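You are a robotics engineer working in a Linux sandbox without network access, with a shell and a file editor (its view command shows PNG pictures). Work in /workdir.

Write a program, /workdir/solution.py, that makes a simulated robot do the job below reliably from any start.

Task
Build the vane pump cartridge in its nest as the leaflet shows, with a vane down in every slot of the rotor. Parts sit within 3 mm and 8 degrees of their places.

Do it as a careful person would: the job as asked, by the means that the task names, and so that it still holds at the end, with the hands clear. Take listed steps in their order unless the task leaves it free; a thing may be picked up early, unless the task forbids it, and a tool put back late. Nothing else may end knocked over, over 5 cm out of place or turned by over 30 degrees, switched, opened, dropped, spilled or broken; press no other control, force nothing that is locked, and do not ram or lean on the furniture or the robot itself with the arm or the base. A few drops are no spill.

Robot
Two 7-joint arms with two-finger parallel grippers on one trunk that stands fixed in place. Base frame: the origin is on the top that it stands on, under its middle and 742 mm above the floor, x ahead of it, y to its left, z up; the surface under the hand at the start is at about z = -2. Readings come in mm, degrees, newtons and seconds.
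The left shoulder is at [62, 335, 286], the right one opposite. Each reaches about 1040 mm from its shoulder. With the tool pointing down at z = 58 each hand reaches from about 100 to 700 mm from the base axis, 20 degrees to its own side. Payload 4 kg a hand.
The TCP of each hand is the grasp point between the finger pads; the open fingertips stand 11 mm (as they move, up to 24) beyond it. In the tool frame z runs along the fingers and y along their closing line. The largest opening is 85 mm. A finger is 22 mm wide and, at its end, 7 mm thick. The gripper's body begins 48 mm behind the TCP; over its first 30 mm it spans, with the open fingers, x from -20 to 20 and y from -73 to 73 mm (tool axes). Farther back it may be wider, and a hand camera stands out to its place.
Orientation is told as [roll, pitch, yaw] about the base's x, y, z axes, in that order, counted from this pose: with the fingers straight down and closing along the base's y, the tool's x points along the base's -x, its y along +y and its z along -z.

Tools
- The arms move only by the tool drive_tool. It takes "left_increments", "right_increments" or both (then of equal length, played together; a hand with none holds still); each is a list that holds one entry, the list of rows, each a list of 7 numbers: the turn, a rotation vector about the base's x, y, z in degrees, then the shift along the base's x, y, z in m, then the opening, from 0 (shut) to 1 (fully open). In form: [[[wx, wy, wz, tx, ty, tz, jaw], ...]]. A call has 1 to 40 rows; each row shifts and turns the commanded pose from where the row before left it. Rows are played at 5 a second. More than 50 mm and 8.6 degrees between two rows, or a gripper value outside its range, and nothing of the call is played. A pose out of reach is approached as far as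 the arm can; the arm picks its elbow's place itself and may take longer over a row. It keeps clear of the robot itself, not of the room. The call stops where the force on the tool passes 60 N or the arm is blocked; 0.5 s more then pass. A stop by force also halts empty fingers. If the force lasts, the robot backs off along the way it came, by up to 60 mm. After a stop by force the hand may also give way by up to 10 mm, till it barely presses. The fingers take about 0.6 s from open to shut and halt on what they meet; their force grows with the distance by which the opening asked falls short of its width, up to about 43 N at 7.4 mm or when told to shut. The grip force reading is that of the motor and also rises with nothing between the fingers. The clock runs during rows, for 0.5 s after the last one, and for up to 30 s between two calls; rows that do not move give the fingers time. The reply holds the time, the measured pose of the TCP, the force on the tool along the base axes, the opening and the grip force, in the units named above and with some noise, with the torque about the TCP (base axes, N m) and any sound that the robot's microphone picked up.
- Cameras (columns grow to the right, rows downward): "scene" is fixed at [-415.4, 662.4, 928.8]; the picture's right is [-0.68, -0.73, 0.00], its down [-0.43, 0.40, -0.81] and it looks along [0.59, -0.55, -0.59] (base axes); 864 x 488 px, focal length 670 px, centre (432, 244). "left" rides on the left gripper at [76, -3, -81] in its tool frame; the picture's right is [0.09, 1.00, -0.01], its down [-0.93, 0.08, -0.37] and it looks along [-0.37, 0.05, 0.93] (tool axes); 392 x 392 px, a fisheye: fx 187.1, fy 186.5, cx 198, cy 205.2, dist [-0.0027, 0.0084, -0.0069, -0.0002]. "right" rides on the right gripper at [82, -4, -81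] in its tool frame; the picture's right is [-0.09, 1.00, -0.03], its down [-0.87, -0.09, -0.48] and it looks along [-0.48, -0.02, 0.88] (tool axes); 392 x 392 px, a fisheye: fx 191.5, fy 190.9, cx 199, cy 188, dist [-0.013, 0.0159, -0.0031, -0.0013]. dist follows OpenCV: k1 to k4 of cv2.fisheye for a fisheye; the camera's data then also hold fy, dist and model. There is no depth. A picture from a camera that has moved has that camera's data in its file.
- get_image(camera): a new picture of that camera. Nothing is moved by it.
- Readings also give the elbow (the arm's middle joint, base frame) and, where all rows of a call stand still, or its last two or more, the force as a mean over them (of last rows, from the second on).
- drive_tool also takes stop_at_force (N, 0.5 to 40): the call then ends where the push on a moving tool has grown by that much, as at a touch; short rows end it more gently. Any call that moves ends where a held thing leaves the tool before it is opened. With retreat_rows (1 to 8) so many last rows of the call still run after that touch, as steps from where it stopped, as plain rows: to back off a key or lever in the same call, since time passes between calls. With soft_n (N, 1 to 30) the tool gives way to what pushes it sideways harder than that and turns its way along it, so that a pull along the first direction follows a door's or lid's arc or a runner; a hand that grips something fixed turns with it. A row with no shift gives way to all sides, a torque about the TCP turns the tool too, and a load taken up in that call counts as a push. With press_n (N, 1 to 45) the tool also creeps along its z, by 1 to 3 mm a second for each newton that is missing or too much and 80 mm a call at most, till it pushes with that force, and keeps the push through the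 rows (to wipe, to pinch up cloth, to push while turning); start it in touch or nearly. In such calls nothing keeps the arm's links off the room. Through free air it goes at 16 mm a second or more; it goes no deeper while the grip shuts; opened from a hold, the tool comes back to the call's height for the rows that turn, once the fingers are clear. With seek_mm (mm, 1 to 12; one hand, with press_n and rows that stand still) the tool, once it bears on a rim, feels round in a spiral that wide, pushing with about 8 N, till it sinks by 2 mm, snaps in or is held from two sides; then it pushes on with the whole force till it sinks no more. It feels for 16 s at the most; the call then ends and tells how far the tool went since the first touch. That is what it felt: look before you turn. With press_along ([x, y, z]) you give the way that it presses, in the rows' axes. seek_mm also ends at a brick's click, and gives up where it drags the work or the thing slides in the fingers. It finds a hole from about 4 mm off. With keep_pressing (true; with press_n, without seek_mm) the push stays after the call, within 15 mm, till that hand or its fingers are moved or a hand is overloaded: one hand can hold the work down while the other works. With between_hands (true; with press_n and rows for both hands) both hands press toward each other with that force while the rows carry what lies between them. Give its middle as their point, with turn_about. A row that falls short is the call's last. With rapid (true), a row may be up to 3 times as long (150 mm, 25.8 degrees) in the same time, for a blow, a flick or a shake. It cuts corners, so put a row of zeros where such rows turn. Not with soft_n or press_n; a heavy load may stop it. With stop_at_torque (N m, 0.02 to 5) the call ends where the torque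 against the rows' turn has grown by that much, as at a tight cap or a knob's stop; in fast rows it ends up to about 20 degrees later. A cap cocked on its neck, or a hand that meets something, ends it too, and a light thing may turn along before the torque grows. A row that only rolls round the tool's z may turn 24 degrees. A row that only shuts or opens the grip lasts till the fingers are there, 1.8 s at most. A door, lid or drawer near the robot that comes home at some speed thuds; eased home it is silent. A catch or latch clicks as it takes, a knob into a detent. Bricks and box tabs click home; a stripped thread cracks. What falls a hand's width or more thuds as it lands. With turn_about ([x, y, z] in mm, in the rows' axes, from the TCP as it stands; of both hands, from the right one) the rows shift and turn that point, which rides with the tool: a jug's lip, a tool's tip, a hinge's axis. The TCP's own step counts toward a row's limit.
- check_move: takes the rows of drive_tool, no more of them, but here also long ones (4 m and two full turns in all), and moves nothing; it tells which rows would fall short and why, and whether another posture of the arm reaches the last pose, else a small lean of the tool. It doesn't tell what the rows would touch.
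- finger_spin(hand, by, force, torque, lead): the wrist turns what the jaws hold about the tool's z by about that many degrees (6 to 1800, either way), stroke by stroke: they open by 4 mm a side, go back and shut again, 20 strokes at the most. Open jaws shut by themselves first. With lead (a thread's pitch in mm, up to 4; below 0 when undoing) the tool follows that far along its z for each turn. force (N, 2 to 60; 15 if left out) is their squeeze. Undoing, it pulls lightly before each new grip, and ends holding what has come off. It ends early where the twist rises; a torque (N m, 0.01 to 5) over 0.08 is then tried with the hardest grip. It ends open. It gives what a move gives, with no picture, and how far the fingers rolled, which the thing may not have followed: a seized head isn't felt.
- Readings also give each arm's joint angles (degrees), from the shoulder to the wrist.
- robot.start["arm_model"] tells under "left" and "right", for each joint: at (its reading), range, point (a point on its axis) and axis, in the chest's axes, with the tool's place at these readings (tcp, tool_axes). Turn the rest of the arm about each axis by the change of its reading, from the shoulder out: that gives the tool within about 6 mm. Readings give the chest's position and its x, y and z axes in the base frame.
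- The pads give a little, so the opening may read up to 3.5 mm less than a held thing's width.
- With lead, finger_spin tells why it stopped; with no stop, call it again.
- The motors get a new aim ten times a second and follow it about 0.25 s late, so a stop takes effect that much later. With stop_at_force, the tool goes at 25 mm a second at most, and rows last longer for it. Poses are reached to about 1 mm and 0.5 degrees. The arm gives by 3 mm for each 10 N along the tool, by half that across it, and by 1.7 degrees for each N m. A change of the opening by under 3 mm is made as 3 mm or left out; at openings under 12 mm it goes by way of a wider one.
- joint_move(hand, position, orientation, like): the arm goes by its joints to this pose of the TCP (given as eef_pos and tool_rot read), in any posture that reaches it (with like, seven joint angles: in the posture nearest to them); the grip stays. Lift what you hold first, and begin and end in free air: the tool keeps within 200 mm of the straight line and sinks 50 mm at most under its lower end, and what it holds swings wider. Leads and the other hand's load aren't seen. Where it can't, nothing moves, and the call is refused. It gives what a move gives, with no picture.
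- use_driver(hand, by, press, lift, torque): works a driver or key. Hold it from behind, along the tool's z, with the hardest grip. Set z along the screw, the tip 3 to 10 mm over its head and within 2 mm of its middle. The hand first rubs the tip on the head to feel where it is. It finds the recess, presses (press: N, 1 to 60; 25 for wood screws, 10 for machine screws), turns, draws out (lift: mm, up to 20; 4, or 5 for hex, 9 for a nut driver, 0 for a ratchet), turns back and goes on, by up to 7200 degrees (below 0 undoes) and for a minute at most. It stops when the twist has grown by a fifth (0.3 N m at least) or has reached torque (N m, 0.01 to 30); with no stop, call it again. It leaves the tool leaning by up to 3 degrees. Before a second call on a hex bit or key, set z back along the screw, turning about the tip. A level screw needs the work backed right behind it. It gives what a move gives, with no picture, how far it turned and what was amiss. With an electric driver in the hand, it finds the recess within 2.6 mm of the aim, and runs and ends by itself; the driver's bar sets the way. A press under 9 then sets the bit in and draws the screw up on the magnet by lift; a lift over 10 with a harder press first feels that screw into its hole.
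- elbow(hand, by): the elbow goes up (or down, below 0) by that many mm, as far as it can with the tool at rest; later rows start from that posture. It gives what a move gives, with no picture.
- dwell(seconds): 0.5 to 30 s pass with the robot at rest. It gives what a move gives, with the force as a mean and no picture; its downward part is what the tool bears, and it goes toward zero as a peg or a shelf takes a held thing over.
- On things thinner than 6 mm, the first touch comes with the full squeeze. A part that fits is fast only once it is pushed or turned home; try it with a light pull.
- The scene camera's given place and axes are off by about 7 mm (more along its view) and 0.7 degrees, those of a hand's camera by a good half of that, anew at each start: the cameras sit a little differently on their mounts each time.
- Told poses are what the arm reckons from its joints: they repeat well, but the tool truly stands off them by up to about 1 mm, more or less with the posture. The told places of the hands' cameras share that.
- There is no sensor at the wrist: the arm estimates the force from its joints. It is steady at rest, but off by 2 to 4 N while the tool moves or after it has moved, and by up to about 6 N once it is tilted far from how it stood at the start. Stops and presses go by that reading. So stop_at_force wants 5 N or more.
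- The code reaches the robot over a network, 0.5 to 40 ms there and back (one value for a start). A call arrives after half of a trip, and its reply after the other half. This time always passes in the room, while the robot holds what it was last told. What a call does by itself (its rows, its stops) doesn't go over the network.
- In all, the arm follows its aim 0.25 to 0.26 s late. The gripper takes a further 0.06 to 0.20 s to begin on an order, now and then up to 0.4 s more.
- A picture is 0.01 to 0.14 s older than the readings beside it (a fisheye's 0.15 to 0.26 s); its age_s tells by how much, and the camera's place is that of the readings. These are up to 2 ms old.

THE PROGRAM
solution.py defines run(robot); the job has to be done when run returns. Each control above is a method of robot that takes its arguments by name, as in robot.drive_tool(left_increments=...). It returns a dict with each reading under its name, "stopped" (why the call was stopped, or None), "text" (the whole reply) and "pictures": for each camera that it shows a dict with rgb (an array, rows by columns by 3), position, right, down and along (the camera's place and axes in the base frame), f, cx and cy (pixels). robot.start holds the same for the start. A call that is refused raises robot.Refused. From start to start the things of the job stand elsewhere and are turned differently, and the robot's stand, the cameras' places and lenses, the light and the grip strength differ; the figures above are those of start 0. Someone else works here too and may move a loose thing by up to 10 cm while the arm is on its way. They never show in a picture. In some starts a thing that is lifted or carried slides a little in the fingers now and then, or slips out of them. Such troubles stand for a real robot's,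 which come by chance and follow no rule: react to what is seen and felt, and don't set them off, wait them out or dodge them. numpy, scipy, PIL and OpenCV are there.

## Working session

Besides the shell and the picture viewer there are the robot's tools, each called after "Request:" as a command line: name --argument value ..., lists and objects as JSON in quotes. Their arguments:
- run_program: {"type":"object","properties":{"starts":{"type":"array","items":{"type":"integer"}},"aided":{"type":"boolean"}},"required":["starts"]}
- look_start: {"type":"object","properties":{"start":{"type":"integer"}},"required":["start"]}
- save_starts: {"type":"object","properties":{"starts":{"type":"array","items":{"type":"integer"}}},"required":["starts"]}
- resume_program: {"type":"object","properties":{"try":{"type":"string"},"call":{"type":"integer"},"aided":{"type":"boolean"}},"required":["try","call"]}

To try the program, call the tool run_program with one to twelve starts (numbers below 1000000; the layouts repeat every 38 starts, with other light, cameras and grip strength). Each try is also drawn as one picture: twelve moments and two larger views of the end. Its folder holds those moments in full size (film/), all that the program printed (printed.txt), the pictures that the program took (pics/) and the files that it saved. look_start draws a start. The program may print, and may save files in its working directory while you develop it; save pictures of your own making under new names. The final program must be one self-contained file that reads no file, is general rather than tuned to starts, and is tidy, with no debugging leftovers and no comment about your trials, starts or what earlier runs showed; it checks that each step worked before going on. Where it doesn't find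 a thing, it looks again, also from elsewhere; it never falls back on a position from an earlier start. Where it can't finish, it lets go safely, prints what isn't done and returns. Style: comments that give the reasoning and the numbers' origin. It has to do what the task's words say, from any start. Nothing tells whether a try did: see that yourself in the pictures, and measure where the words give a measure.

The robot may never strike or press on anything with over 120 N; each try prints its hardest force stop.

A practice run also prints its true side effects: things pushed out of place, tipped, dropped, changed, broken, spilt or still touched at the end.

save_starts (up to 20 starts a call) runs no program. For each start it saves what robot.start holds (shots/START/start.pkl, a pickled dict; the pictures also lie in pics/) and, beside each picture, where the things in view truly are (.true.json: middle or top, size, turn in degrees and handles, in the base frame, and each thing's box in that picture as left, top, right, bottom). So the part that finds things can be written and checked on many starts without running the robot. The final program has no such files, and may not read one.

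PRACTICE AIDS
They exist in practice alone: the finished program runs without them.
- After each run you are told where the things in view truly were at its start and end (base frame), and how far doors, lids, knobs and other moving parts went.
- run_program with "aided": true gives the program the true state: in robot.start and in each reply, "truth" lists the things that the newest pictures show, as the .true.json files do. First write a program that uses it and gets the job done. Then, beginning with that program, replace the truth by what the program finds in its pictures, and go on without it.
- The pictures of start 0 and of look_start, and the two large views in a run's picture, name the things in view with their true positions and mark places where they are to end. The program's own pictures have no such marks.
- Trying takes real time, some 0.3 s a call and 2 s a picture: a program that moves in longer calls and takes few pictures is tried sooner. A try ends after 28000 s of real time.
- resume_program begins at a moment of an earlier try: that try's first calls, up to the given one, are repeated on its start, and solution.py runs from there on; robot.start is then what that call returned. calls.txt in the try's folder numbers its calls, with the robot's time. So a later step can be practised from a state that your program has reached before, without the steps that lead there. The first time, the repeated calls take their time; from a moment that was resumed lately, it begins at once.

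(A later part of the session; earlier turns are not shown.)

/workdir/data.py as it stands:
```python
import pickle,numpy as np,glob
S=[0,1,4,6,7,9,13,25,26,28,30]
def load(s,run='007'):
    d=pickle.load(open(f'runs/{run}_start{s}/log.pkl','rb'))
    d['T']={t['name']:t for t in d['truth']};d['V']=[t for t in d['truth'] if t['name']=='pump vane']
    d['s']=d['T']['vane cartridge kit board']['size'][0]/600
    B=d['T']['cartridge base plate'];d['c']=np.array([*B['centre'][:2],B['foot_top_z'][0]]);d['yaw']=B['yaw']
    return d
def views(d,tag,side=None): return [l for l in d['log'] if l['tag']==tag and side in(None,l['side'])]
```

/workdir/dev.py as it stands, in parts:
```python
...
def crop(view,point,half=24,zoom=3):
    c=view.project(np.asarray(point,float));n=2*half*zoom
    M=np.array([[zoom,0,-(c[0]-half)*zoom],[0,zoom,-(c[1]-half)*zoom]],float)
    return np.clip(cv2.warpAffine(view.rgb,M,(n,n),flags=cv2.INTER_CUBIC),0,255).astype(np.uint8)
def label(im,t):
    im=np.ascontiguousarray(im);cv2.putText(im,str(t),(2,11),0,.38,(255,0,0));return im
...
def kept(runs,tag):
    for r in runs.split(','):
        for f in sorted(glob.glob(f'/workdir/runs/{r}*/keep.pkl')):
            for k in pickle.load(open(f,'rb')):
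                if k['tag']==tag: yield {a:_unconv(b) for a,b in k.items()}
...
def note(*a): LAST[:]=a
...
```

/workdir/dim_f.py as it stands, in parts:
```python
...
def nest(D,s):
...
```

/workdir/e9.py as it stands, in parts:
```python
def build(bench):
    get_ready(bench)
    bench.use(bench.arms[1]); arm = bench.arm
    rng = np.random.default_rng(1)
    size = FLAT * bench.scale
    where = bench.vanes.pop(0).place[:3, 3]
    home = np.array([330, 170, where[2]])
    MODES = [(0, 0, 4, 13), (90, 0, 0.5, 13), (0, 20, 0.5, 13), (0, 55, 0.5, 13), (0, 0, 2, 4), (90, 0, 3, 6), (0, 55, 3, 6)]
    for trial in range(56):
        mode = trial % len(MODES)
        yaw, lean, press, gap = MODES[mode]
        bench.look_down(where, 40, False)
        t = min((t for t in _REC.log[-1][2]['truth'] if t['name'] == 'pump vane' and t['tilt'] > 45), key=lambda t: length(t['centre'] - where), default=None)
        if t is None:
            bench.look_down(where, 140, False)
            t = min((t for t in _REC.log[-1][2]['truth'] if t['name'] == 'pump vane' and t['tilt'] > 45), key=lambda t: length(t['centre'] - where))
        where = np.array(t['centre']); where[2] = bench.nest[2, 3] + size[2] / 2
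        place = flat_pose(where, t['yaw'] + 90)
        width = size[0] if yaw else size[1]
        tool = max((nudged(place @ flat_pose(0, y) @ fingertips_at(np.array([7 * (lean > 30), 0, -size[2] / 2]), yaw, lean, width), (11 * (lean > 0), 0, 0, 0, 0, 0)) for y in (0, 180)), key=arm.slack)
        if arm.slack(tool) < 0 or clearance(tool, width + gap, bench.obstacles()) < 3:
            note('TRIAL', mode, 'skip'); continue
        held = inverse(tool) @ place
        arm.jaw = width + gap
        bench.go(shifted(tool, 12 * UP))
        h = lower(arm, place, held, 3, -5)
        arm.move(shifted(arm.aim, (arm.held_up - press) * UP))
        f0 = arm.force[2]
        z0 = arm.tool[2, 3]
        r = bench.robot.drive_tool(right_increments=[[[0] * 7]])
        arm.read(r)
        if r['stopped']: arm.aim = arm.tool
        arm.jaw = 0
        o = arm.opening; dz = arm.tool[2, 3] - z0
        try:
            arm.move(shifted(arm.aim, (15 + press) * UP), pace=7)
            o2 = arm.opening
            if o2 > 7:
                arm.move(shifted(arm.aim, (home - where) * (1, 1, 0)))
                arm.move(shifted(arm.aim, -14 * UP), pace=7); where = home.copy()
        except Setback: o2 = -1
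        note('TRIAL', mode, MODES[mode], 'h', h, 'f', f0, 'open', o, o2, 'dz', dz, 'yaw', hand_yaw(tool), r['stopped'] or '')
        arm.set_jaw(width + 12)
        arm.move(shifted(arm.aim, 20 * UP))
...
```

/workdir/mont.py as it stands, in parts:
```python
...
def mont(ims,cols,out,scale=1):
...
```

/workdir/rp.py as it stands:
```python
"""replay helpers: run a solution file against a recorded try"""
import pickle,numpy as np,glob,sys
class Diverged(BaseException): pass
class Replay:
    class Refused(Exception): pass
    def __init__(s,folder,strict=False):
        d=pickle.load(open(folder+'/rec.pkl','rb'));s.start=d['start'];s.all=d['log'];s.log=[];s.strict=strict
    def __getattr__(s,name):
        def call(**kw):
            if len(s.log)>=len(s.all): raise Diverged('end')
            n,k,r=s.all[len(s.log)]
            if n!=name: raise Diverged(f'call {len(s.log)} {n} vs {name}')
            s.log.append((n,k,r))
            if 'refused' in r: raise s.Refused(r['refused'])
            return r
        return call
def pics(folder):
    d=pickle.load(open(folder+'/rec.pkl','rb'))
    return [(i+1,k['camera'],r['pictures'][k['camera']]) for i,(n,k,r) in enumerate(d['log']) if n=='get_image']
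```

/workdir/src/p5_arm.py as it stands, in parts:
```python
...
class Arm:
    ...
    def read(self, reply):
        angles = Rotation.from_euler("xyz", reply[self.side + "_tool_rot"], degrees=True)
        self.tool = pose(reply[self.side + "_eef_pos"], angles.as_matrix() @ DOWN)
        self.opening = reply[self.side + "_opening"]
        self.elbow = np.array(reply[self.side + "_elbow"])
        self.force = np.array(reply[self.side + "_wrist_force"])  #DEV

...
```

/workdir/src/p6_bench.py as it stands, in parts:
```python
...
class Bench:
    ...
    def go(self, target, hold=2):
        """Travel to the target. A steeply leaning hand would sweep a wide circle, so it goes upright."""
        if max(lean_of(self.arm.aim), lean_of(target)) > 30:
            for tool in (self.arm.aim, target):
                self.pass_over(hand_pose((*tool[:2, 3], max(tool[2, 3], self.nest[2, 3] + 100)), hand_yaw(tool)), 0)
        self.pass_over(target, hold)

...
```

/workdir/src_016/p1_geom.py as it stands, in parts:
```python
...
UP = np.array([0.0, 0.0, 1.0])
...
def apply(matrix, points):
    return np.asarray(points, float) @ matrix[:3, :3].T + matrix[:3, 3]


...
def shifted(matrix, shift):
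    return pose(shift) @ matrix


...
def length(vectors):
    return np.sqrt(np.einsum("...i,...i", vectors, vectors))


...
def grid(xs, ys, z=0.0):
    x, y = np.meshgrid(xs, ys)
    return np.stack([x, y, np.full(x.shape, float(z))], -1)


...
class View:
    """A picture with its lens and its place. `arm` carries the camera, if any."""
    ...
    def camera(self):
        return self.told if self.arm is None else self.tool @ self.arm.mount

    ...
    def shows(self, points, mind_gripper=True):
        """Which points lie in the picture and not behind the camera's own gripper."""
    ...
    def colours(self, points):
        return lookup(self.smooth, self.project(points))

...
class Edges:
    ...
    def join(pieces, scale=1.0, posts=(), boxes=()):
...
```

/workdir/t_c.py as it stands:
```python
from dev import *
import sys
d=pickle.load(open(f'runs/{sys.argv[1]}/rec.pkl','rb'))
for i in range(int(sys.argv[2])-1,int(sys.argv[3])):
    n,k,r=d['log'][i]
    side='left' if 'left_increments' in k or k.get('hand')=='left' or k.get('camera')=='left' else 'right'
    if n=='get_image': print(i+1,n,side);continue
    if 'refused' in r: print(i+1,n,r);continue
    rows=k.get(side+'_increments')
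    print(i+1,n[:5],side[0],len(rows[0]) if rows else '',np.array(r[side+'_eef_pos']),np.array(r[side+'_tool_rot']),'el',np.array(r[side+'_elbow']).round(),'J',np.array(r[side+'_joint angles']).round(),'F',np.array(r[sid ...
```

```bash
cd /workdir && grep TRIAL runs/021_start130/notes.txt | cut -c1-170 | sort -k3,3 -s; grep -v TRIAL runs/021_start130/notes.txt | tail -4
```

```text
[13] TRIAL 0 (0, 0, 4, 13) h -1.0 f 10.0 open 9.7 -1 dz 0.2 yaw -51.0 
[99] TRIAL 0 (0, 0, 4, 13) h -0.2 f 7.7 open 9.7 9.7 dz 0.2 yaw -51.0 
[182] TRIAL 0 (0, 0, 4, 13) h -0.8 f 7.4 open 0.0 0.0 dz -4.4 yaw -83.0 
[26] TRIAL 1 (90, 0, 0.5, 13) h -1.8 f 3.4 open 0.0 -1 dz 2.9 yaw -143.0 
[112] TRIAL 1 (90, 0, 0.5, 13) h 0.0 f 3.8 open 0.0 -1 dz 3.0 yaw -141.0 
[195] TRIAL 1 (90, 0, 0.5, 13) h -0.4 f 3.1 open 0.0 -1 dz 0.7 yaw -173.0 
[40] TRIAL 2 (0, 20, 0.5, 13) h -0.8 f 3.3 open 9.7 9.7 dz 0.1 yaw -52.0 
[126] TRIAL 2 (0, 20, 0.5, 13) h -0.8 f 4.5 open 9.7 9.7 dz 0.2 yaw -50.0 
[207] TRIAL 2 (0, 20, 0.5, 13) h -0.4 f 2.2 open 0.0 0.0 dz -0.1 yaw -83.0 
[56] TRIAL 3 (0, 55, 0.5, 13) h -0.8 f 1.6 open 9.7 9.7 dz 0.1 yaw -52.0 
[130] TRIAL 3 skip
[221] TRIAL 3 (0, 55, 0.5, 13) h -1.0 f 1.2 open 0.0 0.0 dz 0.0 yaw -83.0 
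[71] TRIAL 4 (0, 0, 2, 4) h 0.0 f 4.7 open 0.0 0.0 dz 2.1 yaw -51.0 stopped in row 1 (right hand): the held thing left the tool; the commanded pose is now the measured on
[140] TRIAL 4 (0, 0, 2, 4) h 0.6 f 4.5 open 0.0 -1 dz -0.4 yaw -50.0 stopped in row 1 (right hand): the held thing left the tool; the commanded pose is now the measured o
[236] TRIAL 4 (0, 0, 2, 4) h 0.2 f 4.3 open 0.0 0.0 dz -2.1 yaw -83.0 
[83] TRIAL 5 (90, 0, 3, 6) h -0.4 f 7.3 open 0.0 0.0 dz 2.5 yaw -141.0 stopped in row 1 (right hand): the held thing left the tool; the commanded pose is now the measured
[152] TRIAL 5 (90, 0, 3, 6) h -0.4 f 5.5 open 0.0 -1 dz 0.0 yaw -173.0 
[87] TRIAL 6 skip
[166] TRIAL 6 (0, 55, 3, 6) h -1.4 f 4.9 open 0.0 0.0 dz -2.9 yaw -83.0 
    raise OutOfReach(f"the {self.side} arm does not get there")
<run_path>.OutOfReach: the right arm does not get there

cpu 2
```

```bash
cd /workdir && python - <<'E'
s=open('e9.py').read()
s=s.replace("home = np.array([330, 170, where[2]])","home = np.array([275, 160, bench.nest[2, 3] + size[2] / 2])")
s=s.replace("MODES = [(0, 0, 4, 13), (90, 0, 0.5, 13), (0, 20, 0.5, 13), (0, 55, 0.5, 13), (0, 0, 2, 4), (90, 0, 3, 6), (0, 55, 3, 6)]","MODES = [(0, 20, 0.5, 13), (0, 55, 0.5, 13), (0, 8, 0.5, 13), (0, 20, -0.4, 13), (0, 35, 0.5, 13), (0, 55, -0.4, 13), (90, 20, 0.5, 13), (0, 20, 0.5, 6)]")
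s=s.replace("where[2] = bench.nest[2, 3] + size[2] / 2\n","where[2] = bench.nest[2, 3] + size[2] / 2 - 12 * bench.scale * (where[2] < -2)\n")
s=s.replace("        bench.go(shifted(tool, 12 * UP))\n","        try: bench.go(shifted(tool, 12 * UP))\n        except Setback: note('TRIAL', mode, 'short'); arm.barred = []; continue\n")
s=s.replace("(15 + press) * UP","(15 + press + home[2] - where[2]) * UP").replace('range(56)','range(64)')
open('e9.py','w').write(s)
E
python rs.py 017_start130 218 e9.py
```

```text
step 3 arm left lost None load False [(2, [234.0, 128.0, 4.0]), (23, [286.0, -105.0, 15.0]), (23, [201.0, -200.0, 14.0]), (23, [280.0, -243.0, 14.0]), (23, [212.0, -112.0, 15.0]), (23, [277.0, -211.0, 13.0]), (23, [225.0, -236.0, 14.0])]
```

Request:
resume_program --try "017_start130" --call 218 --aided true

```text
start 130: the program ran to its end; ended at 1067 s after 721 calls; force stops 2, the hardest at 60 N; side effects: none; picture: runs/022_start130/film.png
truly, at the start (base frame, mm): slotted rotor middle [163.0, 230.0, 14.0], turned -135.0 degrees; cam ring middle [263.0, 223.0, 14.0], turned 172.0 degrees; pump vane middle [212.0, -112.0, 13.0], turned 3.0 degrees; pump vane middle [198.0, -145.0, 13.0], turned -10.0 degrees; pump vane middle [201.0, -200.0, 13.0], turned 14.0 degrees; pump vane middle [225.0, -237.0, 13.0], turned -172.0 degrees; pump vane middle [286.0, -104.0, 13.0], turned -174.0 degrees; pump vane middle [273.0, -142.0, 13.0], turned -180.0 degrees; pump vane middle [278.0, -211.0, 13.0], turned 178.0 degrees; pump vane middle [280.0, -243.0, 13.0], turned -159.0 degrees; top port plate middle [409.0, -65.0, 3.0], turned -94.0 degrees; vane cartridge leaflet middle [574.0, 199.0, 124.0], turned -84.0 degrees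; cartridge base plate middle [276.0, -2.0, 29.0], turned -84.0 degrees; vane cartridge kit board middle [234.0, -6.0, 2.0], turned -84.0 degrees; blue works t-shirt middle [675.0, -185.0, 30.0], its own corners (two of the hem, then the upper outer ends) [[632.0, -310.0, -7.0], [656.0, -232.0, -7.0], [743.0, -198.0, -8.0], [554.0, -266.0, -8.0]], the middle of its top edge [685.0, -64.0, -7.0], 14% lying open
truly, at the end (base frame, mm): slotted rotor middle [275.0, -2.0, 28.0], turned -174.0 degrees; cam ring middle [275.0, -2.0, 29.0], turned 96.0 degrees; pump vane middle [212.0, -112.0, 13.0], turned 3.0 degrees; pump vane middle [279.0, 11.0, 28.0], turned -107.0 degrees; pump vane middle [286.0, -104.0, 13.0], turned -174.0 degrees; pump vane middle [274.0, 160.0, 4.0], turned 30.0 degrees; pump vane middle [280.0, -243.0, 13.0], turned -159.0 degrees; top port plate middle [409.0, -65.0, 3.0], turned -94.0 degrees; grey tray middle [492.0, 652.0, 174.0], turned -106.0 degrees; vane cartridge leaflet middle [574.0, 199.0, 124.0], turned -84.0 degrees
The cartridge is built.
```

```bash
cd /workdir && grep TRIAL runs/022_start130/notes.txt | cut -c1-130 | sort -k3,3 -s; grep -v TRIAL runs/022_start130/notes.txt | tail -4; python t_c.py 021_start130 238 241;  python - <<'E'
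import pickle
d=pickle.load(open('runs/021_start130/rec.pkl','rb'))
print(d['log'][-1][2]['text'][-500:])
E
```

```text
[14] TRIAL 0 (0, 20, 0.5, 13) h -0.8 f 4.5 open 9.7 9.7 dz 0.2 yaw -51.0 
[105] TRIAL 0 (0, 20, 0.5, 13) h -0.2 f 4.6 open 9.7 9.7 dz 0.2 yaw -50.0 
[195] TRIAL 0 (0, 20, 0.5, 13) h -0.4 f 1.0 open 9.7 9.7 dz 0.2 yaw -69.0 
[286] TRIAL 0 (0, 20, 0.5, 13) h -0.6 f 3.2 open 9.7 9.7 dz 0.3 yaw -61.0 
[379] TRIAL 0 (0, 20, 0.5, 13) h -0.8 f 2.5 open 9.7 9.7 dz 0.3 yaw -60.0 
[459] TRIAL 0 (0, 20, 0.5, 13) h -0.6 f 3.1 open 9.7 9.7 dz 0.3 yaw -58.0 
[549] TRIAL 0 (0, 20, 0.5, 13) h -0.4 f 1.2 open 9.7 9.7 dz 0.3 yaw -52.0 
[639] TRIAL 0 (0, 20, 0.5, 13) h -0.2 f 2.3 open 9.7 9.7 dz 0.3 yaw -60.0 
[19] TRIAL 1 skip
[109] TRIAL 1 skip
[199] TRIAL 1 skip
[290] TRIAL 1 skip
[383] TRIAL 1 skip
[463] TRIAL 1 skip
[553] TRIAL 1 skip
[643] TRIAL 1 skip
[31] TRIAL 2 (0, 8, 0.5, 13) h -0.4 f 5.0 open 9.7 9.7 dz 0.2 yaw -51.0 
[121] TRIAL 2 (0, 8, 0.5, 13) h -0.6 f 4.6 open 9.7 9.7 dz 0.2 yaw -50.0 
[211] TRIAL 2 (0, 8, 0.5, 13) h -0.2 f 1.1 open 9.7 9.7 dz 0.2 yaw -70.0 
[302] TRIAL 2 (0, 8, 0.5, 13) h -0.4 f 3.5 open 9.7 9.7 dz 0.3 yaw -61.0 
[395] TRIAL 2 (0, 8, 0.5, 13) h 0.0 f 0.8 open 9.7 9.7 dz 0.2 yaw -60.0 
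[475] TRIAL 2 (0, 8, 0.5, 13) h -0.4 f 2.1 open 9.7 9.7 dz 0.3 yaw -59.0 
[565] TRIAL 2 (0, 8, 0.5, 13) h -0.4 f 2.1 open 9.7 9.7 dz 0.3 yaw -52.0 
[655] TRIAL 2 (0, 8, 0.5, 13) h -0.2 f 2.3 open 9.7 9.7 dz 0.2 yaw -60.0 
[45] TRIAL 3 (0, 20, -0.4, 13) h -0.4 f 2.0 open 9.7 9.7 dz 0.4 yaw -51.0 
[135] TRIAL 3 (0, 20, -0.4, 13) h -0.6 f 0.4 open 9.7 9.7 dz 0.3 yaw -50.0 
[223] TRIAL 3 (0, 20, -0.4, 13) h -0.2 f 1.0 open 0.0 -1 dz 0.5 yaw -70.0 
[316] TRIAL 3 (0, 20, -0.4, 13) h -0.2 f 1.5 open 9.7 9.7 dz 0.2 yaw -61.0 
[409] TRIAL 3 (0, 20, -0.4, 13) h -0.4 f 0.7 open 9.7 9.7 dz 0.2 yaw -60.0 
[487] TRIAL 3 (0, 20, -0.4, 13) h -0.2 f 1.2 open 8.8 -1 dz 0.1 yaw -59.0 
[579] TRIAL 3 (0, 20, -0.4, 13) h -0.4 f 0.2 open 9.2 9.2 dz 0.3 yaw -52.0 
[669] TRIAL 3 (0, 20, -0.4, 13) h -0.6 f 1.6 open 9.7 9.7 dz 0.3 yaw -60.0 
[61] TRIAL 4 (0, 35, 0.5, 13) h -0.4 f 2.6 open 9.7 9.7 dz 0.2 yaw -51.0 
[151] TRIAL 4 (0, 35, 0.5, 13) h -0.8 f 4.0 open 9.7 9.7 dz 0.3 yaw -51.0 
[239] TRIAL 4 (0, 35, 0.5, 13) h -1.2 f 3.9 open 9.7 9.7 dz 0.4 yaw -63.0 
[332] TRIAL 4 (0, 35, 0.5, 13) h -1.0 f 4.7 open 9.7 9.7 dz 0.3 yaw -61.0 
[425] TRIAL 4 (0, 35, 0.5, 13) h -0.6 f 2.2 open 9.7 9.7 dz 0.3 yaw -60.0 
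[503] TRIAL 4 (0, 35, 0.5, 13) h -1.0 f 3.6 open 9.7 9.7 dz 0.4 yaw -51.0 
[595] TRIAL 4 (0, 35, 0.5, 13) h -1.0 f 2.7 open 9.7 9.7 dz 0.3 yaw -53.0 
[685] TRIAL 4 (0, 35, 0.5, 13) h -1.0 f 4.3 open 9.7 9.7 dz 0.3 yaw -60.0 
[67] TRIAL 5 skip
[157] TRIAL 5 skip
[245] TRIAL 5 skip
[338] TRIAL 5 skip
[431] TRIAL 5 skip
[509] TRIAL 5 skip
[601] TRIAL 5 skip
[691] TRIAL 5 skip
[77] TRIAL 6 (90, 20, 0.5, 13) h -0.8 f 2.6 open 0.0 -1 dz 2.6 yaw -142.0 
[167] TRIAL 6 (90, 20, 0.5, 13) h -1.0 f 3.4 open 0.0 0.0 dz 0.9 yaw -144.0 stopped in row 1 (right hand): the force on the tool p
[258] TRIAL 6 (90, 20, 0.5, 13) h -0.4 f 2.7 open 21.6 21.6 dz 1.2 yaw 29.0 
[351] TRIAL 6 (90, 20, 0.5, 13) h -0.2 f 4.0 open 21.6 21.6 dz 1.0 yaw 30.0 
[433] TRIAL 6 skip
[521] TRIAL 6 (90, 20, 0.5, 13) h -1.0 f 1.1 open 21.6 21.6 dz 0.8 yaw -142.0 
[611] TRIAL 6 (90, 20, 0.5, 13) h -1.2 f 3.1 open 21.6 -1 dz 1.2 yaw -141.0 
[703] TRIAL 6 (90, 20, 0.5, 13) h -1.6 f 4.1 open 21.6 21.6 dz 0.9 yaw 30.0 
[91] TRIAL 7 (0, 20, 0.5, 6) h 0.2 f 3.0 open 9.7 9.7 dz 0.0 yaw -50.0 
[181] TRIAL 7 (0, 20, 0.5, 6) h 0.2 f 1.5 open 9.7 9.7 dz 0.0 yaw -69.0 
[272] TRIAL 7 (0, 20, 0.5, 6) h -0.2 f 2.0 open 9.7 9.7 dz 0.0 yaw -61.0 
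[365] TRIAL 7 (0, 20, 0.5, 6) h -0.4 f 3.8 open 9.7 9.7 dz 0.0 yaw -60.0 
[445] TRIAL 7 (0, 20, 0.5, 6) h 0.0 f 3.2 open 9.7 9.7 dz 0.1 yaw -58.0 
[535] TRIAL 7 (0, 20, 0.5, 6) h 0.0 f 0.9 open 9.7 9.7 dz 0.0 yaw -52.0 
[625] TRIAL 7 (0, 20, 0.5, 6) h 0.0 f 0.0 open 9.7 9.7 dz 0.1 yaw -60.0 
[717] TRIAL 7 (0, 20, 0.5, 6) h 0.2 f 1.4 open 9.7 9.7 dz 0.0 yaw -60.0 
[710]   h 1 [-0.45  0.23 -0.04] [1.6 1.6 0.9]
[711]   h -1 [-0.04  0.33 -0.64] [0.6 2.7 1.9]
[712]   h -3 [ 0.72  0.38 -2.49] [0.2 1.7 4.9]
cpu 4
238 drive r 1 [353.  190.5  61.6] [  0.2   0.2 -82.9] el [127.  19. 511.] J [  80.   57.   41.   72.  142.  -64. -119.] F [ 2.  1. -2.] o 22.0 
239 drive r 7 [362.4 113.3  43.1] [  0.2   0.2 -82.9] el [137.  -3. 540.] J [  78.   52.   40.   88.  141.  -54. -109.] F [-1.  2. -0.] o 84.8 
240 get_image right
241 drive r 17 [354.  178.8  62.5] [   0.     0.2 -158.8] el [ 57.  90. 316.] J [  92.   85.  100.   75.   92. -101. -175.] F [0. 2. 1.] o 28.4 
 0.9]
right_moment: [-0.24, -0.04, 0.04]
right_opening: 28.4
right_gripper_force: 0.0
right_joint angles: [92.2, 85.0, 100.4, 74.9, 92.2, -101.1, -175.4]
right_elbow: [57.0, 90.0, 316.0]
right hand out of reach, approached as far as the arm can: row 13 (row 13: joint 7 at its end (1 is at the shoulder); short by 5.0 mm and 7.0 degrees)
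right joints allow a turn about the tool's z of: [0.0, -350.0]
chest position: [-0.2, -0.0, 285.7]
chest axes: [[1.0, 0.0, 0.0], [0.0, 1.0, 0.0], [0.0, 0.0, 1.0]]
```

```bash
cd /workdir && grep -v "  h \|    w " runs/017_start118/notes.txt | cut -c1-250 | sed -n '/TEST DROP/,$p' | grep -v "nest?\|slots" ; python - <<'E'
from dev import *
d=pickle.load(open('runs/017_start118/rec.pkl','rb'))
ims=[]
for i,(n,k,r) in enumerate(d['log']):
    if n=='get_image' and i>180:
        t=[t for t in r['truth'] if t['name']=='pump vane' and t['tilt']>15]
        if t and len(ims)<8:
            print(i+1,t[0]);ims.append(label(crop(View(r['pictures'][k['camera']]),t[0]['centre'],40,4),i+1))
mont(ims,4,'v/l118.png')
E
grep -B4 -A1 "not get there" runs/017_start13[39]/notes.txt | cut -c1-200
```

```text
[163] SETBACK TEST DROP
[172] vanes [(1.52, 2, [30, -164, 0]), (1.13, 23, [208, -71, 9]), (1.04, 2, [128, -86, 9]), (1.0, 23, [59, 28, 12]), (0.87, 23, [154, -2, 15])]
[182] vane stray [(0.46, 2, [150.9, -37.4, 8.8, -8.4, 7.6, -89.6]), (0.4, 2, [150.3, -28.0, 9.9, -7.7, 10.4, -87.6])]
[182] SETBACK no vane is there
[190] vanes [(1.43, 23, [30, -162, 9]), (1.2, 2, [98, -82, 7]), (1.13, 23, [127, -97, 15]), (0.91, 2, [11, -165, 0]), (0.86, 2, [-16, -165, 0])]
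[192] grip right room 5.52 open 24 lean 0.0 [ 3.5  0.  29.1]
[200] vane stand [(1.28, 23, [158.5, -53.4, 21.3, 9.3, -13.5, -88.5]), (1.23, 23, [158.5, -42.8, 21.2, 12.8, -10.2, -89.0])]
[200] grip right room 5.52 open 24 lean 0.0 [ 3.5  0.  29.1]
[203] picked 0.0 2.64 [-0.29 -0.03  0.39] [0.2 1.2 0.4]
[205] SETBACK the fingers did not close on it
[213] vanes [(1.1, 23, [11, -159, 12]), (1.0, 23, [-64, -169, 14]), (0.67, 23, [104, -70, 13]), (0.66, 23, [60, -157, 8]), (0.63, 23, [-56, -164, 9])]
[215] grip right room 5.52 open 24 lean 0.0 [ 3.5  0.  29.1]
[221] vane stand [(1.23, 23, [158.9, -29.5, 22.7, 6.2, -5.4, -88.5])]
[221] grip right room 5.52 open 24 lean 0.0 [ 3.5  0.  29.1]
[224] picked 0.0 2.64 [0.08 0.   0.09] [-0.3  0.5  0.8]
[226] SETBACK the fingers did not close on it
[234] vanes [(1.12, 23, [-66, -169, 12]), (1.02, 23, [27, -158, 12]), (0.7, 23, [120, -93, 13]), (0.6, 23, [-1, -159, 11]), (0.54, 23, [-49, -169, 10])]
[236] grip right room 5.52 open 24 lean 10.0 [-2.63  0.   29.03]
[242] vane stand [(0.57, 23, [160.0, 57.1, 20.3, 8.5, -5.6, -96.7])]
[242] vane stray [(0.9, 2, [150.2, 57.7, 7.8, -0.6, -17.9, 2.2]), (0.27, 2, [135.4, 51.9, 8.5, 1.2, 8.8, -93.3])]
[242] SETBACK no vane is there
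[250] vanes [(1.2, 2, [24, -165, -1]), (1.07, 23, [-34, -171, 10]), (0.92, 23, [-72, -161, 14]), (0.68, 2, [11, -165, 0]), (0.66, 23, [-24, -170, 14])]
[260] vane stray [(0.33, 2, [135.6, -36.0, 8.3, -1.5, 1.9, -89.5]), (0.22, 2, [150.9, -38.1, 7.6, -10.2, 5.9, -89.5])]
[260] SETBACK no vane is there
[268] vanes [(1.33, 23, [41, -172, 11]), (1.02, 23, [9, -161, 12]), (0.99, 23, [28, -159, 13]), (0.82, 2, [98, -82, 7]), (0.76, 23, [109, -92, 13])]
[270] SETBACK no arm reaches it
[278] vanes [(0.89, 2, [-53, -165, 0]), (0.77, 23, [27, -162, 11]), (0.7, 23, [53, -168, 12]), (0.67, 23, [106, -73, 12]), (0.61, 23, [135, -101, 13])]
[288] vane stray [(0.19, 2, [150.5, 27.0, 7.7, -2.5, 11.5, -88.7]), (0.1, 2, [153.9, 50.4, 8.3, 0.8, -1.8, -90.9])]
[288] SETBACK no vane is there
[296] vanes [(1.02, 23, [-71, -159, 14]), (0.98, 23, [-39, -159, 12]), (0.96, 23, [-60, -158, 13]), (0.91, 23, [-34, -170, 11]), (0.67, 23, [-24, -170, 14])]
cpu 63
182 {'name': 'pump vane', 'centre': [231.0, -141.0, 19.0], 'size': [10.0, 3.0, 24.0], 'yaw': -159.0, 'tilt': 90, 'foot_top_z': [17.0, 20.0]}
184 {'name': 'pump vane', 'centre': [231.0, -141.0, 19.0], 'size': [10.0, 3.0, 24.0], 'yaw': -159.0, 'tilt': 90, 'foot_top_z': [17.0, 20.0]}
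186 {'name': 'pump vane', 'centre': [231.0, -141.0, 19.0], 'size': [10.0, 3.0, 24.0], 'yaw': -159.0, 'tilt': 90, 'foot_top_z': [17.0, 20.0]}
188 {'name': 'pump vane', 'centre': [231.0, -141.0, 19.0], 'size': [10.0, 3.0, 24.0], 'yaw': -159.0, 'tilt': 90, 'foot_top_z': [17.0, 20.0]}
190 {'name': 'pump vane', 'centre': [231.0, -141.0, 19.0], 'size': [10.0, 3.0, 24.0], 'yaw': -159.0, 'tilt': 90, 'foot_top_z': [17.0, 20.0]}
192 {'name': 'pump vane', 'centre': [231.0, -141.0, 19.0], 'size': [10.0, 3.0, 24.0], 'yaw': -159.0, 'tilt': 90, 'foot_top_z': [17.0, 20.0]}
196 {'name': 'pump vane', 'centre': [231.0, -141.0, 19.0], 'size': [10.0, 3.0, 24.0], 'yaw': -159.0, 'tilt': 90, 'foot_top_z': [17.0, 20.0]}
198 {'name': 'pump vane', 'centre': [231.0, -141.0, 19.0], 'size': [10.0, 3.0, 24.0], 'yaw': -159.0, 'tilt': 90, 'foot_top_z': [17.0, 20.0]}
runs/017_start133/notes.txt-[300] nest? [-0.16 -0.19  0.    0.    0.   -0.06] 1.0
runs/017_start133/notes.txt-[300] slots [-2.    0.43  0.43 -2.02 -1.94 -1.74 -1.8  -2.04]
runs/017_start133/notes.txt-[308] vane stray [(1.69, 2, [255.0, -124.3, 20.3, 17.0, 5.5, 14.1]), (0.15, 2, [253.4, -113.1, 19.2, -0.6, 4.3, 9.3])]
runs/017_start133/notes.txt-[308] grip left room 5.24 open 37.87 lean 0.0 [ 7.23  0.   22.53]
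runs/017_start133/notes.txt:[311] SETBACK the left arm does not get there
runs/017_start133/notes.txt-[319] vanes [(1.73, 2, [229, 9, 3]), (1.3, 2, [268, -83, 12]), (1.24, 23, [201, -10, 10]), (1.14, 2, [103, 0, 7]), (0.89, 23, [250, -8, 13])]
--
runs/017_start139/notes.txt-[362]   h -1 [ 1.33 -0.37 -0.33] [-1.6  2.9  1.5]
runs/017_start139/notes.txt-[363]   h -3 [ 2.84 -0.32 -1.49] [-1.8  3.2  6. ]
runs/017_start139/notes.txt-[365] picked 10.1 9.85 [ 0.44 -0.   -0.02] [-0.7  0.9  1.6]
runs/017_start139/notes.txt-[367] elbow [383.1 522.  476. ] 286.41 [ 0.49  0.06 -0.17]
runs/017_start139/notes.txt:[370] SETBACK the left arm does not get there
runs/017_start139/notes.txt-[372] elbow [415.  345.9 512.2] 283.97 [-0.24  0.22 -0.04]
runs/017_start139/notes.txt:[373] SETBACK the left arm does not get there
runs/017_start139/notes.txt-[378]   h 5 [-0.31 -0.07  0.16] [0.6 0.2 2.4]
```

View /workdir/v/l118.png

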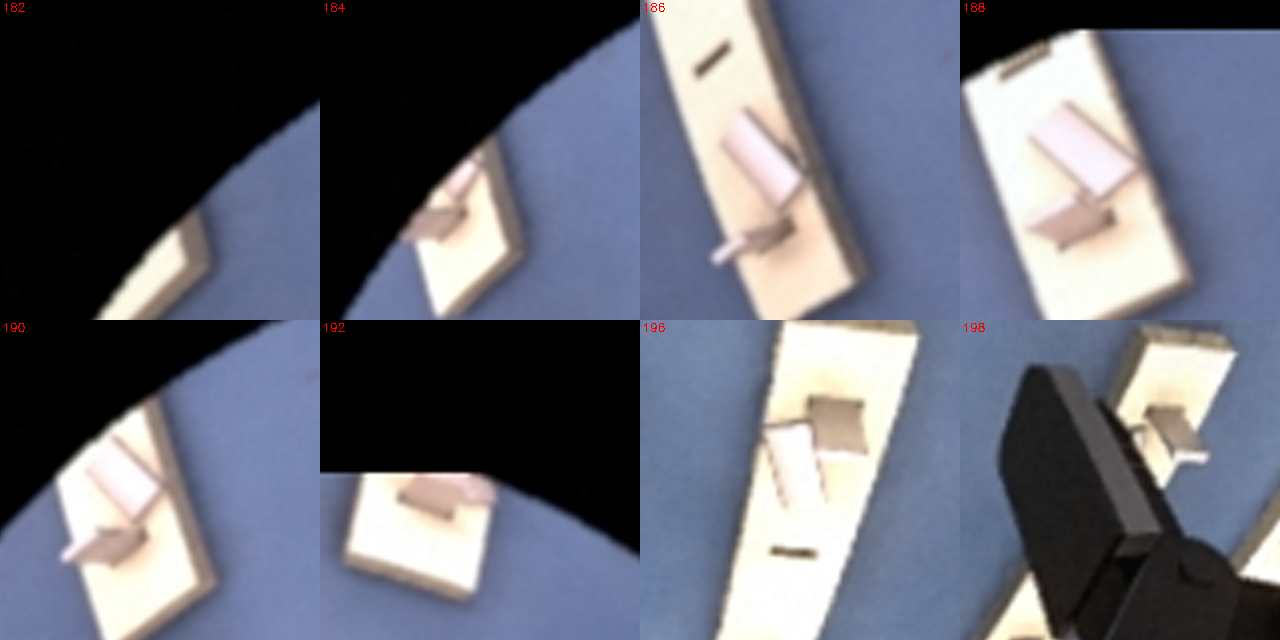

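```bash
cd /workdir && python - <<'E'
from dev import *
ims=[];seen=set()
for k in kept('015,016','survey'):
    if k['run'] in seen: continue
    seen.add(k['run'])
    P=apply(k['nest'],grid(np.arange(-120,120.),np.arange(-130,-200.,-1))*k['scale'])
    c=P[35,120]
    v=max(k['views'],key=lambda v:v.shows(P[::5,::5]).mean()-length(v.camera[:3,3]-c)/1000)
    ims.append(label(np.clip(v.colours(P),0,255).astype(np.uint8),k['run']))
    if len(ims)==12: break
mont(ims,3,'v/label.png',2)
E
python t_c.py 017_start139 352 376; python t_c.py 017_start133 309 311; python - <<'E'
import pickle
for s,c in ((139,370),(139,373),(133,311)):
    d=pickle.load(open(f'runs/017_start{s}/rec.pkl','rb'))
    print([l for l in d['log'][c-1][2]['text'].split('\n') if 'reach' in l])
E
```

```text
352 drive r 6 [253.7  44.   39.1] [   0.    0. -114.] el [ 263. -141.  602.] J [ 44.  42. -27. 110.  31.  36. -25.] F [-2.  1. -3.] o 85.2 
353 get_image right
354 drive r 24 [ 380.7 -420.6  359.3] [  0.1  -0.2 165.2] el [  80. -340.  706.] J [-14.   3.   2.  94.   0.  83.   1.] F [-2.  2. -1.] o 85.2 
355 joint r  [ 380.6 -420.1  359.3] [  0.2  -0.1 165.3] el [  79. -340.  706.] J [-14.   3.   2.  94.   0.  83.   1.] F [-2.  2. -1.] o 85.2 
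356 drive l 3 [380.4 420.5 360.2] [   0.     0.  -165.1] el [ 78. 342. 706.] J [104.  -3. 120.  95.   2.  83.   1.] F [1. 1. 1.] o 23.3 
357 drive l 27 [307.5 143.  103. ] [-0.1  0.  63.6] el [270. 346. 650.] J [172. -31. 123. 130.  42.  40.  38.] F [1. 1. 2.] o 23.3 
358 drive l 14 [307.1 143.1  41.3] [ 2.4 55.4 64.7] el [335. 646. 329.] J [129. -85. 113. 122.  36.  42.  84.] F [-2.  1. -2.] o 23.3 
359 drive l 5 [298.6 126.8  29. ] [ 2.5 55.4 64.8] el [349. 634. 322.] J [132. -86. 115. 123.  38.  38.  82.] F [-1.  1. -3.] o 23.3 
360 drive l 1 [298.2 125.9  29. ] [ 2.4 55.4 64.7] el [349. 634. 322.] J [132. -86. 115. 124.  38.  38.  82.] F [-1.  2. -3.] o 23.3 
361 drive l 1 [298.  125.9  26.9] [ 2.4 55.4 64.7] el [350. 633. 321.] J [132. -86. 115. 123.  38.  38.  82.] F [-1.  3. -2.] o 23.3 
362 drive l 1 [298.1 125.9  26. ] [ 2.3 55.4 64.6] el [349. 634. 320.] J [132. -86. 115. 123.  38.  38.  82.] F [-2.  3.  2.] o 23.3 
363 drive l 1 [298.1 126.   25.9] [ 2.  55.6 64.3] el [349. 635. 318.] J [132. -86. 115. 123.  38.  38.  83.] F [-2.  3.  6.] o 23.3 
364 drive l 1 [298.1 125.9  26. ] [ 2.2 55.5 64.5] el [349. 634. 319.] J [132. -86. 115. 123.  38.  38.  82.] F [-1.  2.  1.] o 23.3 
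365 drive l 1 [297.9 126.3  26.1] [ 2.8 55.6 65. ] el [349. 634. 318.] J [132. -86. 115. 123.  38.  38.  82.] F [-1.  1.  2.] o 10.1 
366 drive l 3 [297.5 126.6  39.8] [ 2.7 55.5 64.9] el [347. 635. 329.] J [131. -85. 114. 124.  37.  39.  82.] F [-1.  1. -4.] o 10.1 
367 elbow l  [297.8 126.4  39.9] [ 2.7 55.6 65. ] el [383. 522. 476.] J [147. -64. 143. 124. -21.  35. 141.] F [-0.  1. -3.] o 10.1 
368 drive l 10 [297.8 126.3 102.6] [ 0.   0.3 63.4] el [273. 333. 649.] J [175. -31. 124. 129.  41.  40.  36.] F [ 1. -1.  1.] o 10.1 
369 drive l 3 [323.4 150.  103.4] [ 0.   0.  63.4] el [286. 364. 640.] J [168. -34. 120. 128.  44.  43.  38.] F [1. 1. 2.] o 10.1 
370 drive l 8 [324.5 149.8 103.1] [ -0.2 -14.8  63.7] el [430. 347. 487.] J [176. -62.  91. 125.  68.  88.  -1.] F [ 1. -0.  2.] o 10.1 
371 drive l 1 [324.4 150.  103.2] [ -0.2 -14.8  63.6] el [430. 348. 487.] J [175. -62.  91. 125.  68.  88.  -1.] F [ 1. -0.  2.] o 10.1 
372 elbow l  [324.4 150.1 103.2] [ -0.2 -14.8  63.7] el [415. 346. 512.] J [175. -58.  95. 125.  66.  83.   1.] F [ 1. -1.  2.] o 10.1 
373 drive l 3 [331.1 145.6 103.8] [ -0.5 -14.5  64. ] el [413. 346. 515.] J [175. -58.  96. 124.  66.  83.   3.] F [1. 0. 0.] o 10.1 
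374 drive l 1 [331.1 145.8 103.8] [ -0.5 -14.5  64. ] el [413. 346. 515.] J [175. -58.  96. 124.  66.  83.   3.] F [1. 0. 0.] o 10.1 
375 drive l 6 [411.4 124.   70.4] [ -0.1 -14.4  94. ] el [445. 348. 456.] J [175. -67. 102. 105.  68.  87.  -8.] F [ 1. -1.  2.] o 10.1 
376 drive l 6 [411.1 124.4  49.3] [ -0.1 -14.4  94. ] el [457. 350. 426.] J [175. -71. 101. 106.  72.  89. -11.] F [0. 0. 3.] o 10.1 
309 drive r 26 [ 380.4 -420.5  360.1] [ -0.2  -0.3 165.1] el [  74. -366.  705.] J [-57.   6. -45.  92.   4.  84.  -3.] F [ 3. -1.  1.] o 85.2 
310 joint r  [ 380.6 -420.4  360. ] [ -0.1  -0.3 165.1] el [  80. -342.  706.] J [-17.   3.  -1.  94.   0.  84.   1.] F [ 1.  0. -0.] o 85.2 
311 drive l 30 [ 260.2 -120.6  360.2] [  3.3 -17.5 105.5] el [200.  87. 600.] J [ 61.  42. -13.  39.   7. 118.   4.] F [2. 2. 2.] o 37.9 
['left hand out of reach, approached as far as the arm can: row 4 (row 4: joint 1 at its end (1 is at the shoulder); short by 1.0 mm and 6.0 degrees)']
['left hand out of reach, approached as far as the arm can: row 2 (row 2: joint 1 at its end (1 is at the shoulder); short by 27.0 mm and 0.0 degrees)']
['left hand out of reach, approached as far as the arm can: row 17 (row 17: joint 6 at its end (1 is at the shoulder); short by 9.0 mm and 1.0 degrees)']
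```

View /workdir/v/label.png

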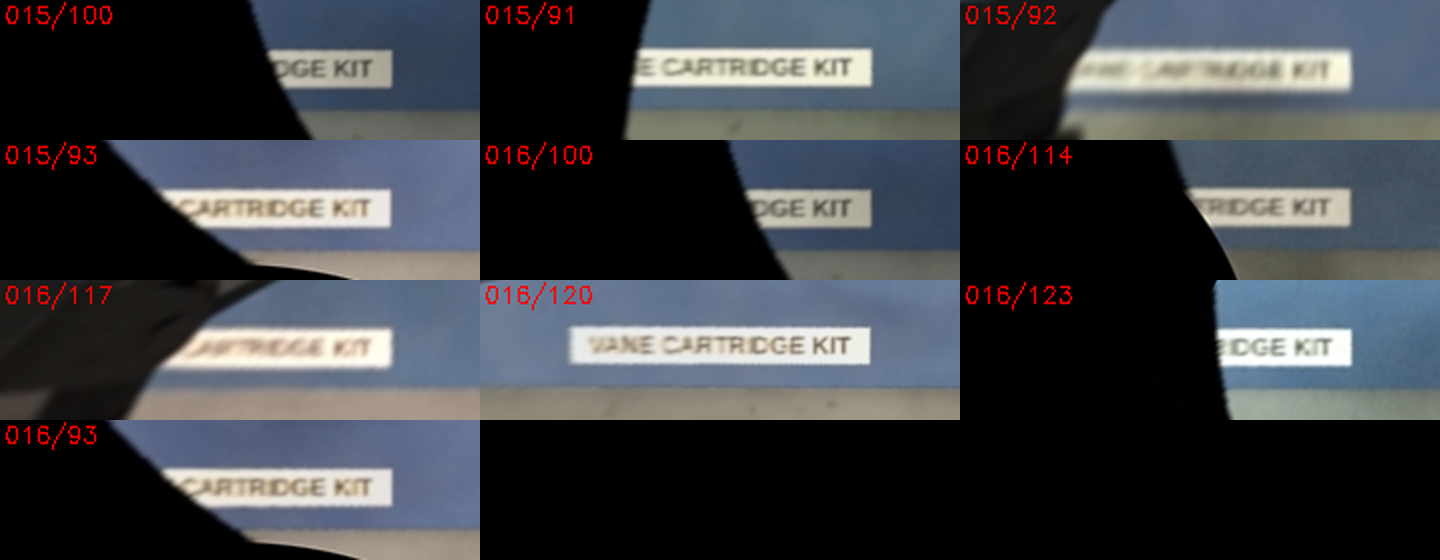

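```bash
cd /workdir && cat > t_j.py <<'E'
import pickle,glob,sys,numpy as np
np.set_printoptions(suppress=True,linewidth=200)
for f in sorted(sum((glob.glob(f'runs/{r}_*/rec.pkl') for r in sys.argv[1].split(',')),[])):
    d=pickle.load(open(f,'rb'));o=[]
    for side in ('left','right'):
        J=np.array([r[side+'_joint angles'] for n,k,r in d['log'][4:] if side+'_increments' in k and 'refused' not in r and r[side+'_eef_pos'][2]<250])
        if len(J): o.append(f"{side[0]} n{len(J)} flip{(J[:,1]<0).sum()} J1 {np.abs(J[:,0]).max():.0f} J3 {np.abs(J[:,2]).max():.0f} J5 {np.abs(J[:,4]).max():.0f} J6 {J[:,5].min():.0f}..{J[:,5].max():.0f} J7 {np.abs(J[:,6]).max():.0f}")
    print(f[5:-8],' | '.join(o),'short',sum('out of reach' in r.get('text','') for n,k,r in d['log']))
E
python t_j.py 014,015,017; python -c "
import pickle
d=pickle.load(open('/workdir/runs/017_start139/rec.pkl','rb'))
print([j['range'] for j in d['start']['arm_model']['left']['joints']] if 'joints' in d['start']['arm_model']['left'] else d['start']['arm_model']['left'])
for i,(n,k,r) in enumerate(d['log']):
    if n=='joint_move': print(i+1,k['hand'],d['log'][i-1][2][k['hand']+'_joint angles'],r[k['hand']+'_joint angles'],d['log'][i+1][2][k['hand']+'_joint angles'])
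print([(i+1,r['left_joint angles'][0]) for i,(n,k,r) in enumerate(d['log'][:356]) if 'left_joint angles' in r][::12])
"
```

```text
014_start90 l n187 flip0 J1 46 J3 29 J5 30 J6 39..88 J7 98 | r n108 flip0 J1 44 J3 21 J5 12 J6 37..79 J7 58 short 6
014_start91 l n14 flip0 J1 61 J3 61 J5 49 J6 34..60 J7 93 | r n101 flip0 J1 59 J3 39 J5 45 J6 14..69 J7 74 short 0
015_start100 l n175 flip0 J1 73 J3 60 J5 48 J6 35..74 J7 92 | r n78 flip0 J1 48 J3 47 J5 49 J6 20..60 J7 65 short 13
015_start91 l n384 flip0 J1 84 J3 56 J5 47 J6 17..76 J7 123 | r n108 flip0 J1 66 J3 37 J5 39 J6 14..81 J7 75 short 5
015_start92 l n178 flip0 J1 98 J3 55 J5 52 J6 29..69 J7 107 | r n69 flip0 J1 71 J3 42 J5 54 J6 24..60 J7 80 short 2
015_start93 l n196 flip0 J1 47 J3 30 J5 22 J6 36..84 J7 83 | r n89 flip0 J1 30 J3 24 J5 17 J6 42..86 J7 63 short 2
015_start96 l n155 flip0 J1 98 J3 47 J5 38 J6 33..78 J7 97 | r n107 flip0 J1 83 J3 38 J5 33 J6 17..80 J7 94 short 2
017_start116 l n224 flip0 J1 103 J3 68 J5 86 J6 19..76 J7 146 | r n273 flip0 J1 101 J3 76 J5 74 J6 10..70 J7 146 short 2
017_start118 l n54 flip0 J1 69 J3 42 J5 45 J6 23..72 J7 83 | r n129 flip0 J1 70 J3 56 J5 59 J6 13..67 J7 67 short 0
017_start130 l n70 flip0 J1 66 J3 48 J5 60 J6 19..57 J7 83 | r n182 flip0 J1 81 J3 58 J5 45 J6 13..61 J7 122 short 1
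017_start131 l n212 flip0 J1 43 J3 26 J5 20 J6 38..83 J7 81 | r n69 flip0 J1 30 J3 24 J5 18 J6 50..86 J7 64 short 4
017_start133 l n14 flip0 J1 66 J3 25 J5 16 J6 30..52 J7 28 | r n385 flip0 J1 78 J3 47 J5 53 J6 2..66 J7 103 short 1
017_start139 l n95 flip48 J1 176 J3 124 J5 75 J6 22..96 J7 116 | r n193 flip0 J1 75 J3 34 J5 43 J6 13..71 J7 77 short 7
{'at': [5.2, 24.55, -34.14, 91.35, 14.49, 68.69, 137.76], 'range': [[-175.0, 175.0], [-126.0, 126.0], [-175.0, 175.0], [2.0, 145.0], [-175.0, 175.0], [-117.0, 117.0], [-175.0, 175.0]], 'point': [[60.0, 330.0, -128.3], [60.5, 335.4, 0.0], [148.1, 333.8, 191.4], [231.4, 320.9, 384.2], [371.3, 185.4, 309.6], [444.2, 119.0, 271.0], [443.8, 119.0, 103.5]], 'axis': [[0.0, 0.0, -1.0], [0.0906, 0.9959, 0.0], [0.4138, -0.0377, 0.9096], [0.5834, 0.778, -0.2332], [0.6889, -0.6261, -0.3651], [0.6725, 0.7401, -0.0003], [-0.0016, 0.0011, -1.0]], 'slides': [False, False, False, False, False, False, False], 'tcp': [443.6, 119.2, -38.5], 'tool_axes': [[-1.0, 0.0004, 0.0016], [0.0004, 1.0, 0.0011], [-0.0016, 0.0011, -1.0]]}
2 left [5.2, 20.7, -35.7, 75.1, 11.9, 87.9, 140.5] [-12.8, 2.8, 3.7, 94.0, -0.4, 83.3, 1.4] [-12.8, 2.8, 3.7, 94.0, -0.4, 83.3, 1.4]
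4 right [-41.7, 27.3, -75.4, 81.7, 26.4, 90.8, 148.5] [-24.4, 3.4, -9.0, 93.3, 0.5, 83.7, 0.7] [-24.4, 3.4, -9.0, 93.3, 0.5, 83.7, 0.7]
16 left [-17.3, 2.8, -1.0, 93.8, -0.2, 83.3, 1.3] [-17.2, 2.8, -1.1, 93.9, -0.2, 83.3, 1.3] [-17.2, 2.8, -1.0, 93.9, -0.2, 83.3, 1.3]
268 right [16.4, 2.7, 35.0, 94.4, -1.8, 83.8, 3.6] [-7.5, 2.5, 9.2, 94.3, -0.5, 83.1, 1.5] [-7.5, 2.5, 9.2, 94.2, -0.5, 83.1, 1.5]
327 left [130.6, -2.4, 148.6, 94.7, 1.5, 83.2, 3.0] [104.0, -2.9, 120.1, 95.2, 2.5, 83.3, 0.9] [104.0, -2.9, 120.1, 95.2, 2.5, 83.3, 0.9]
355 right [-13.8, 2.9, 2.2, 93.8, 0.0, 83.4, 1.2] [-13.7, 2.9, 2.2, 93.9, 0.1, 83.3, 1.1] [-13.7, 2.9, 2.2, 93.9, 0.1, 83.3, 1.1]Traceback (most recent call last):
  File "<string>", line 6, in <module>
    if n=='joint_move': print(i+1,k['hand'],d['log'][i-1][2][k['hand']+'_joint angles'],r[k['hand']+'_joint angles'],d['log'][i+1][2][k['hand']+'_joint angles'])
                                                                                                                     ~~~~~~~~^^^^^
IndexError: list index out of range
```

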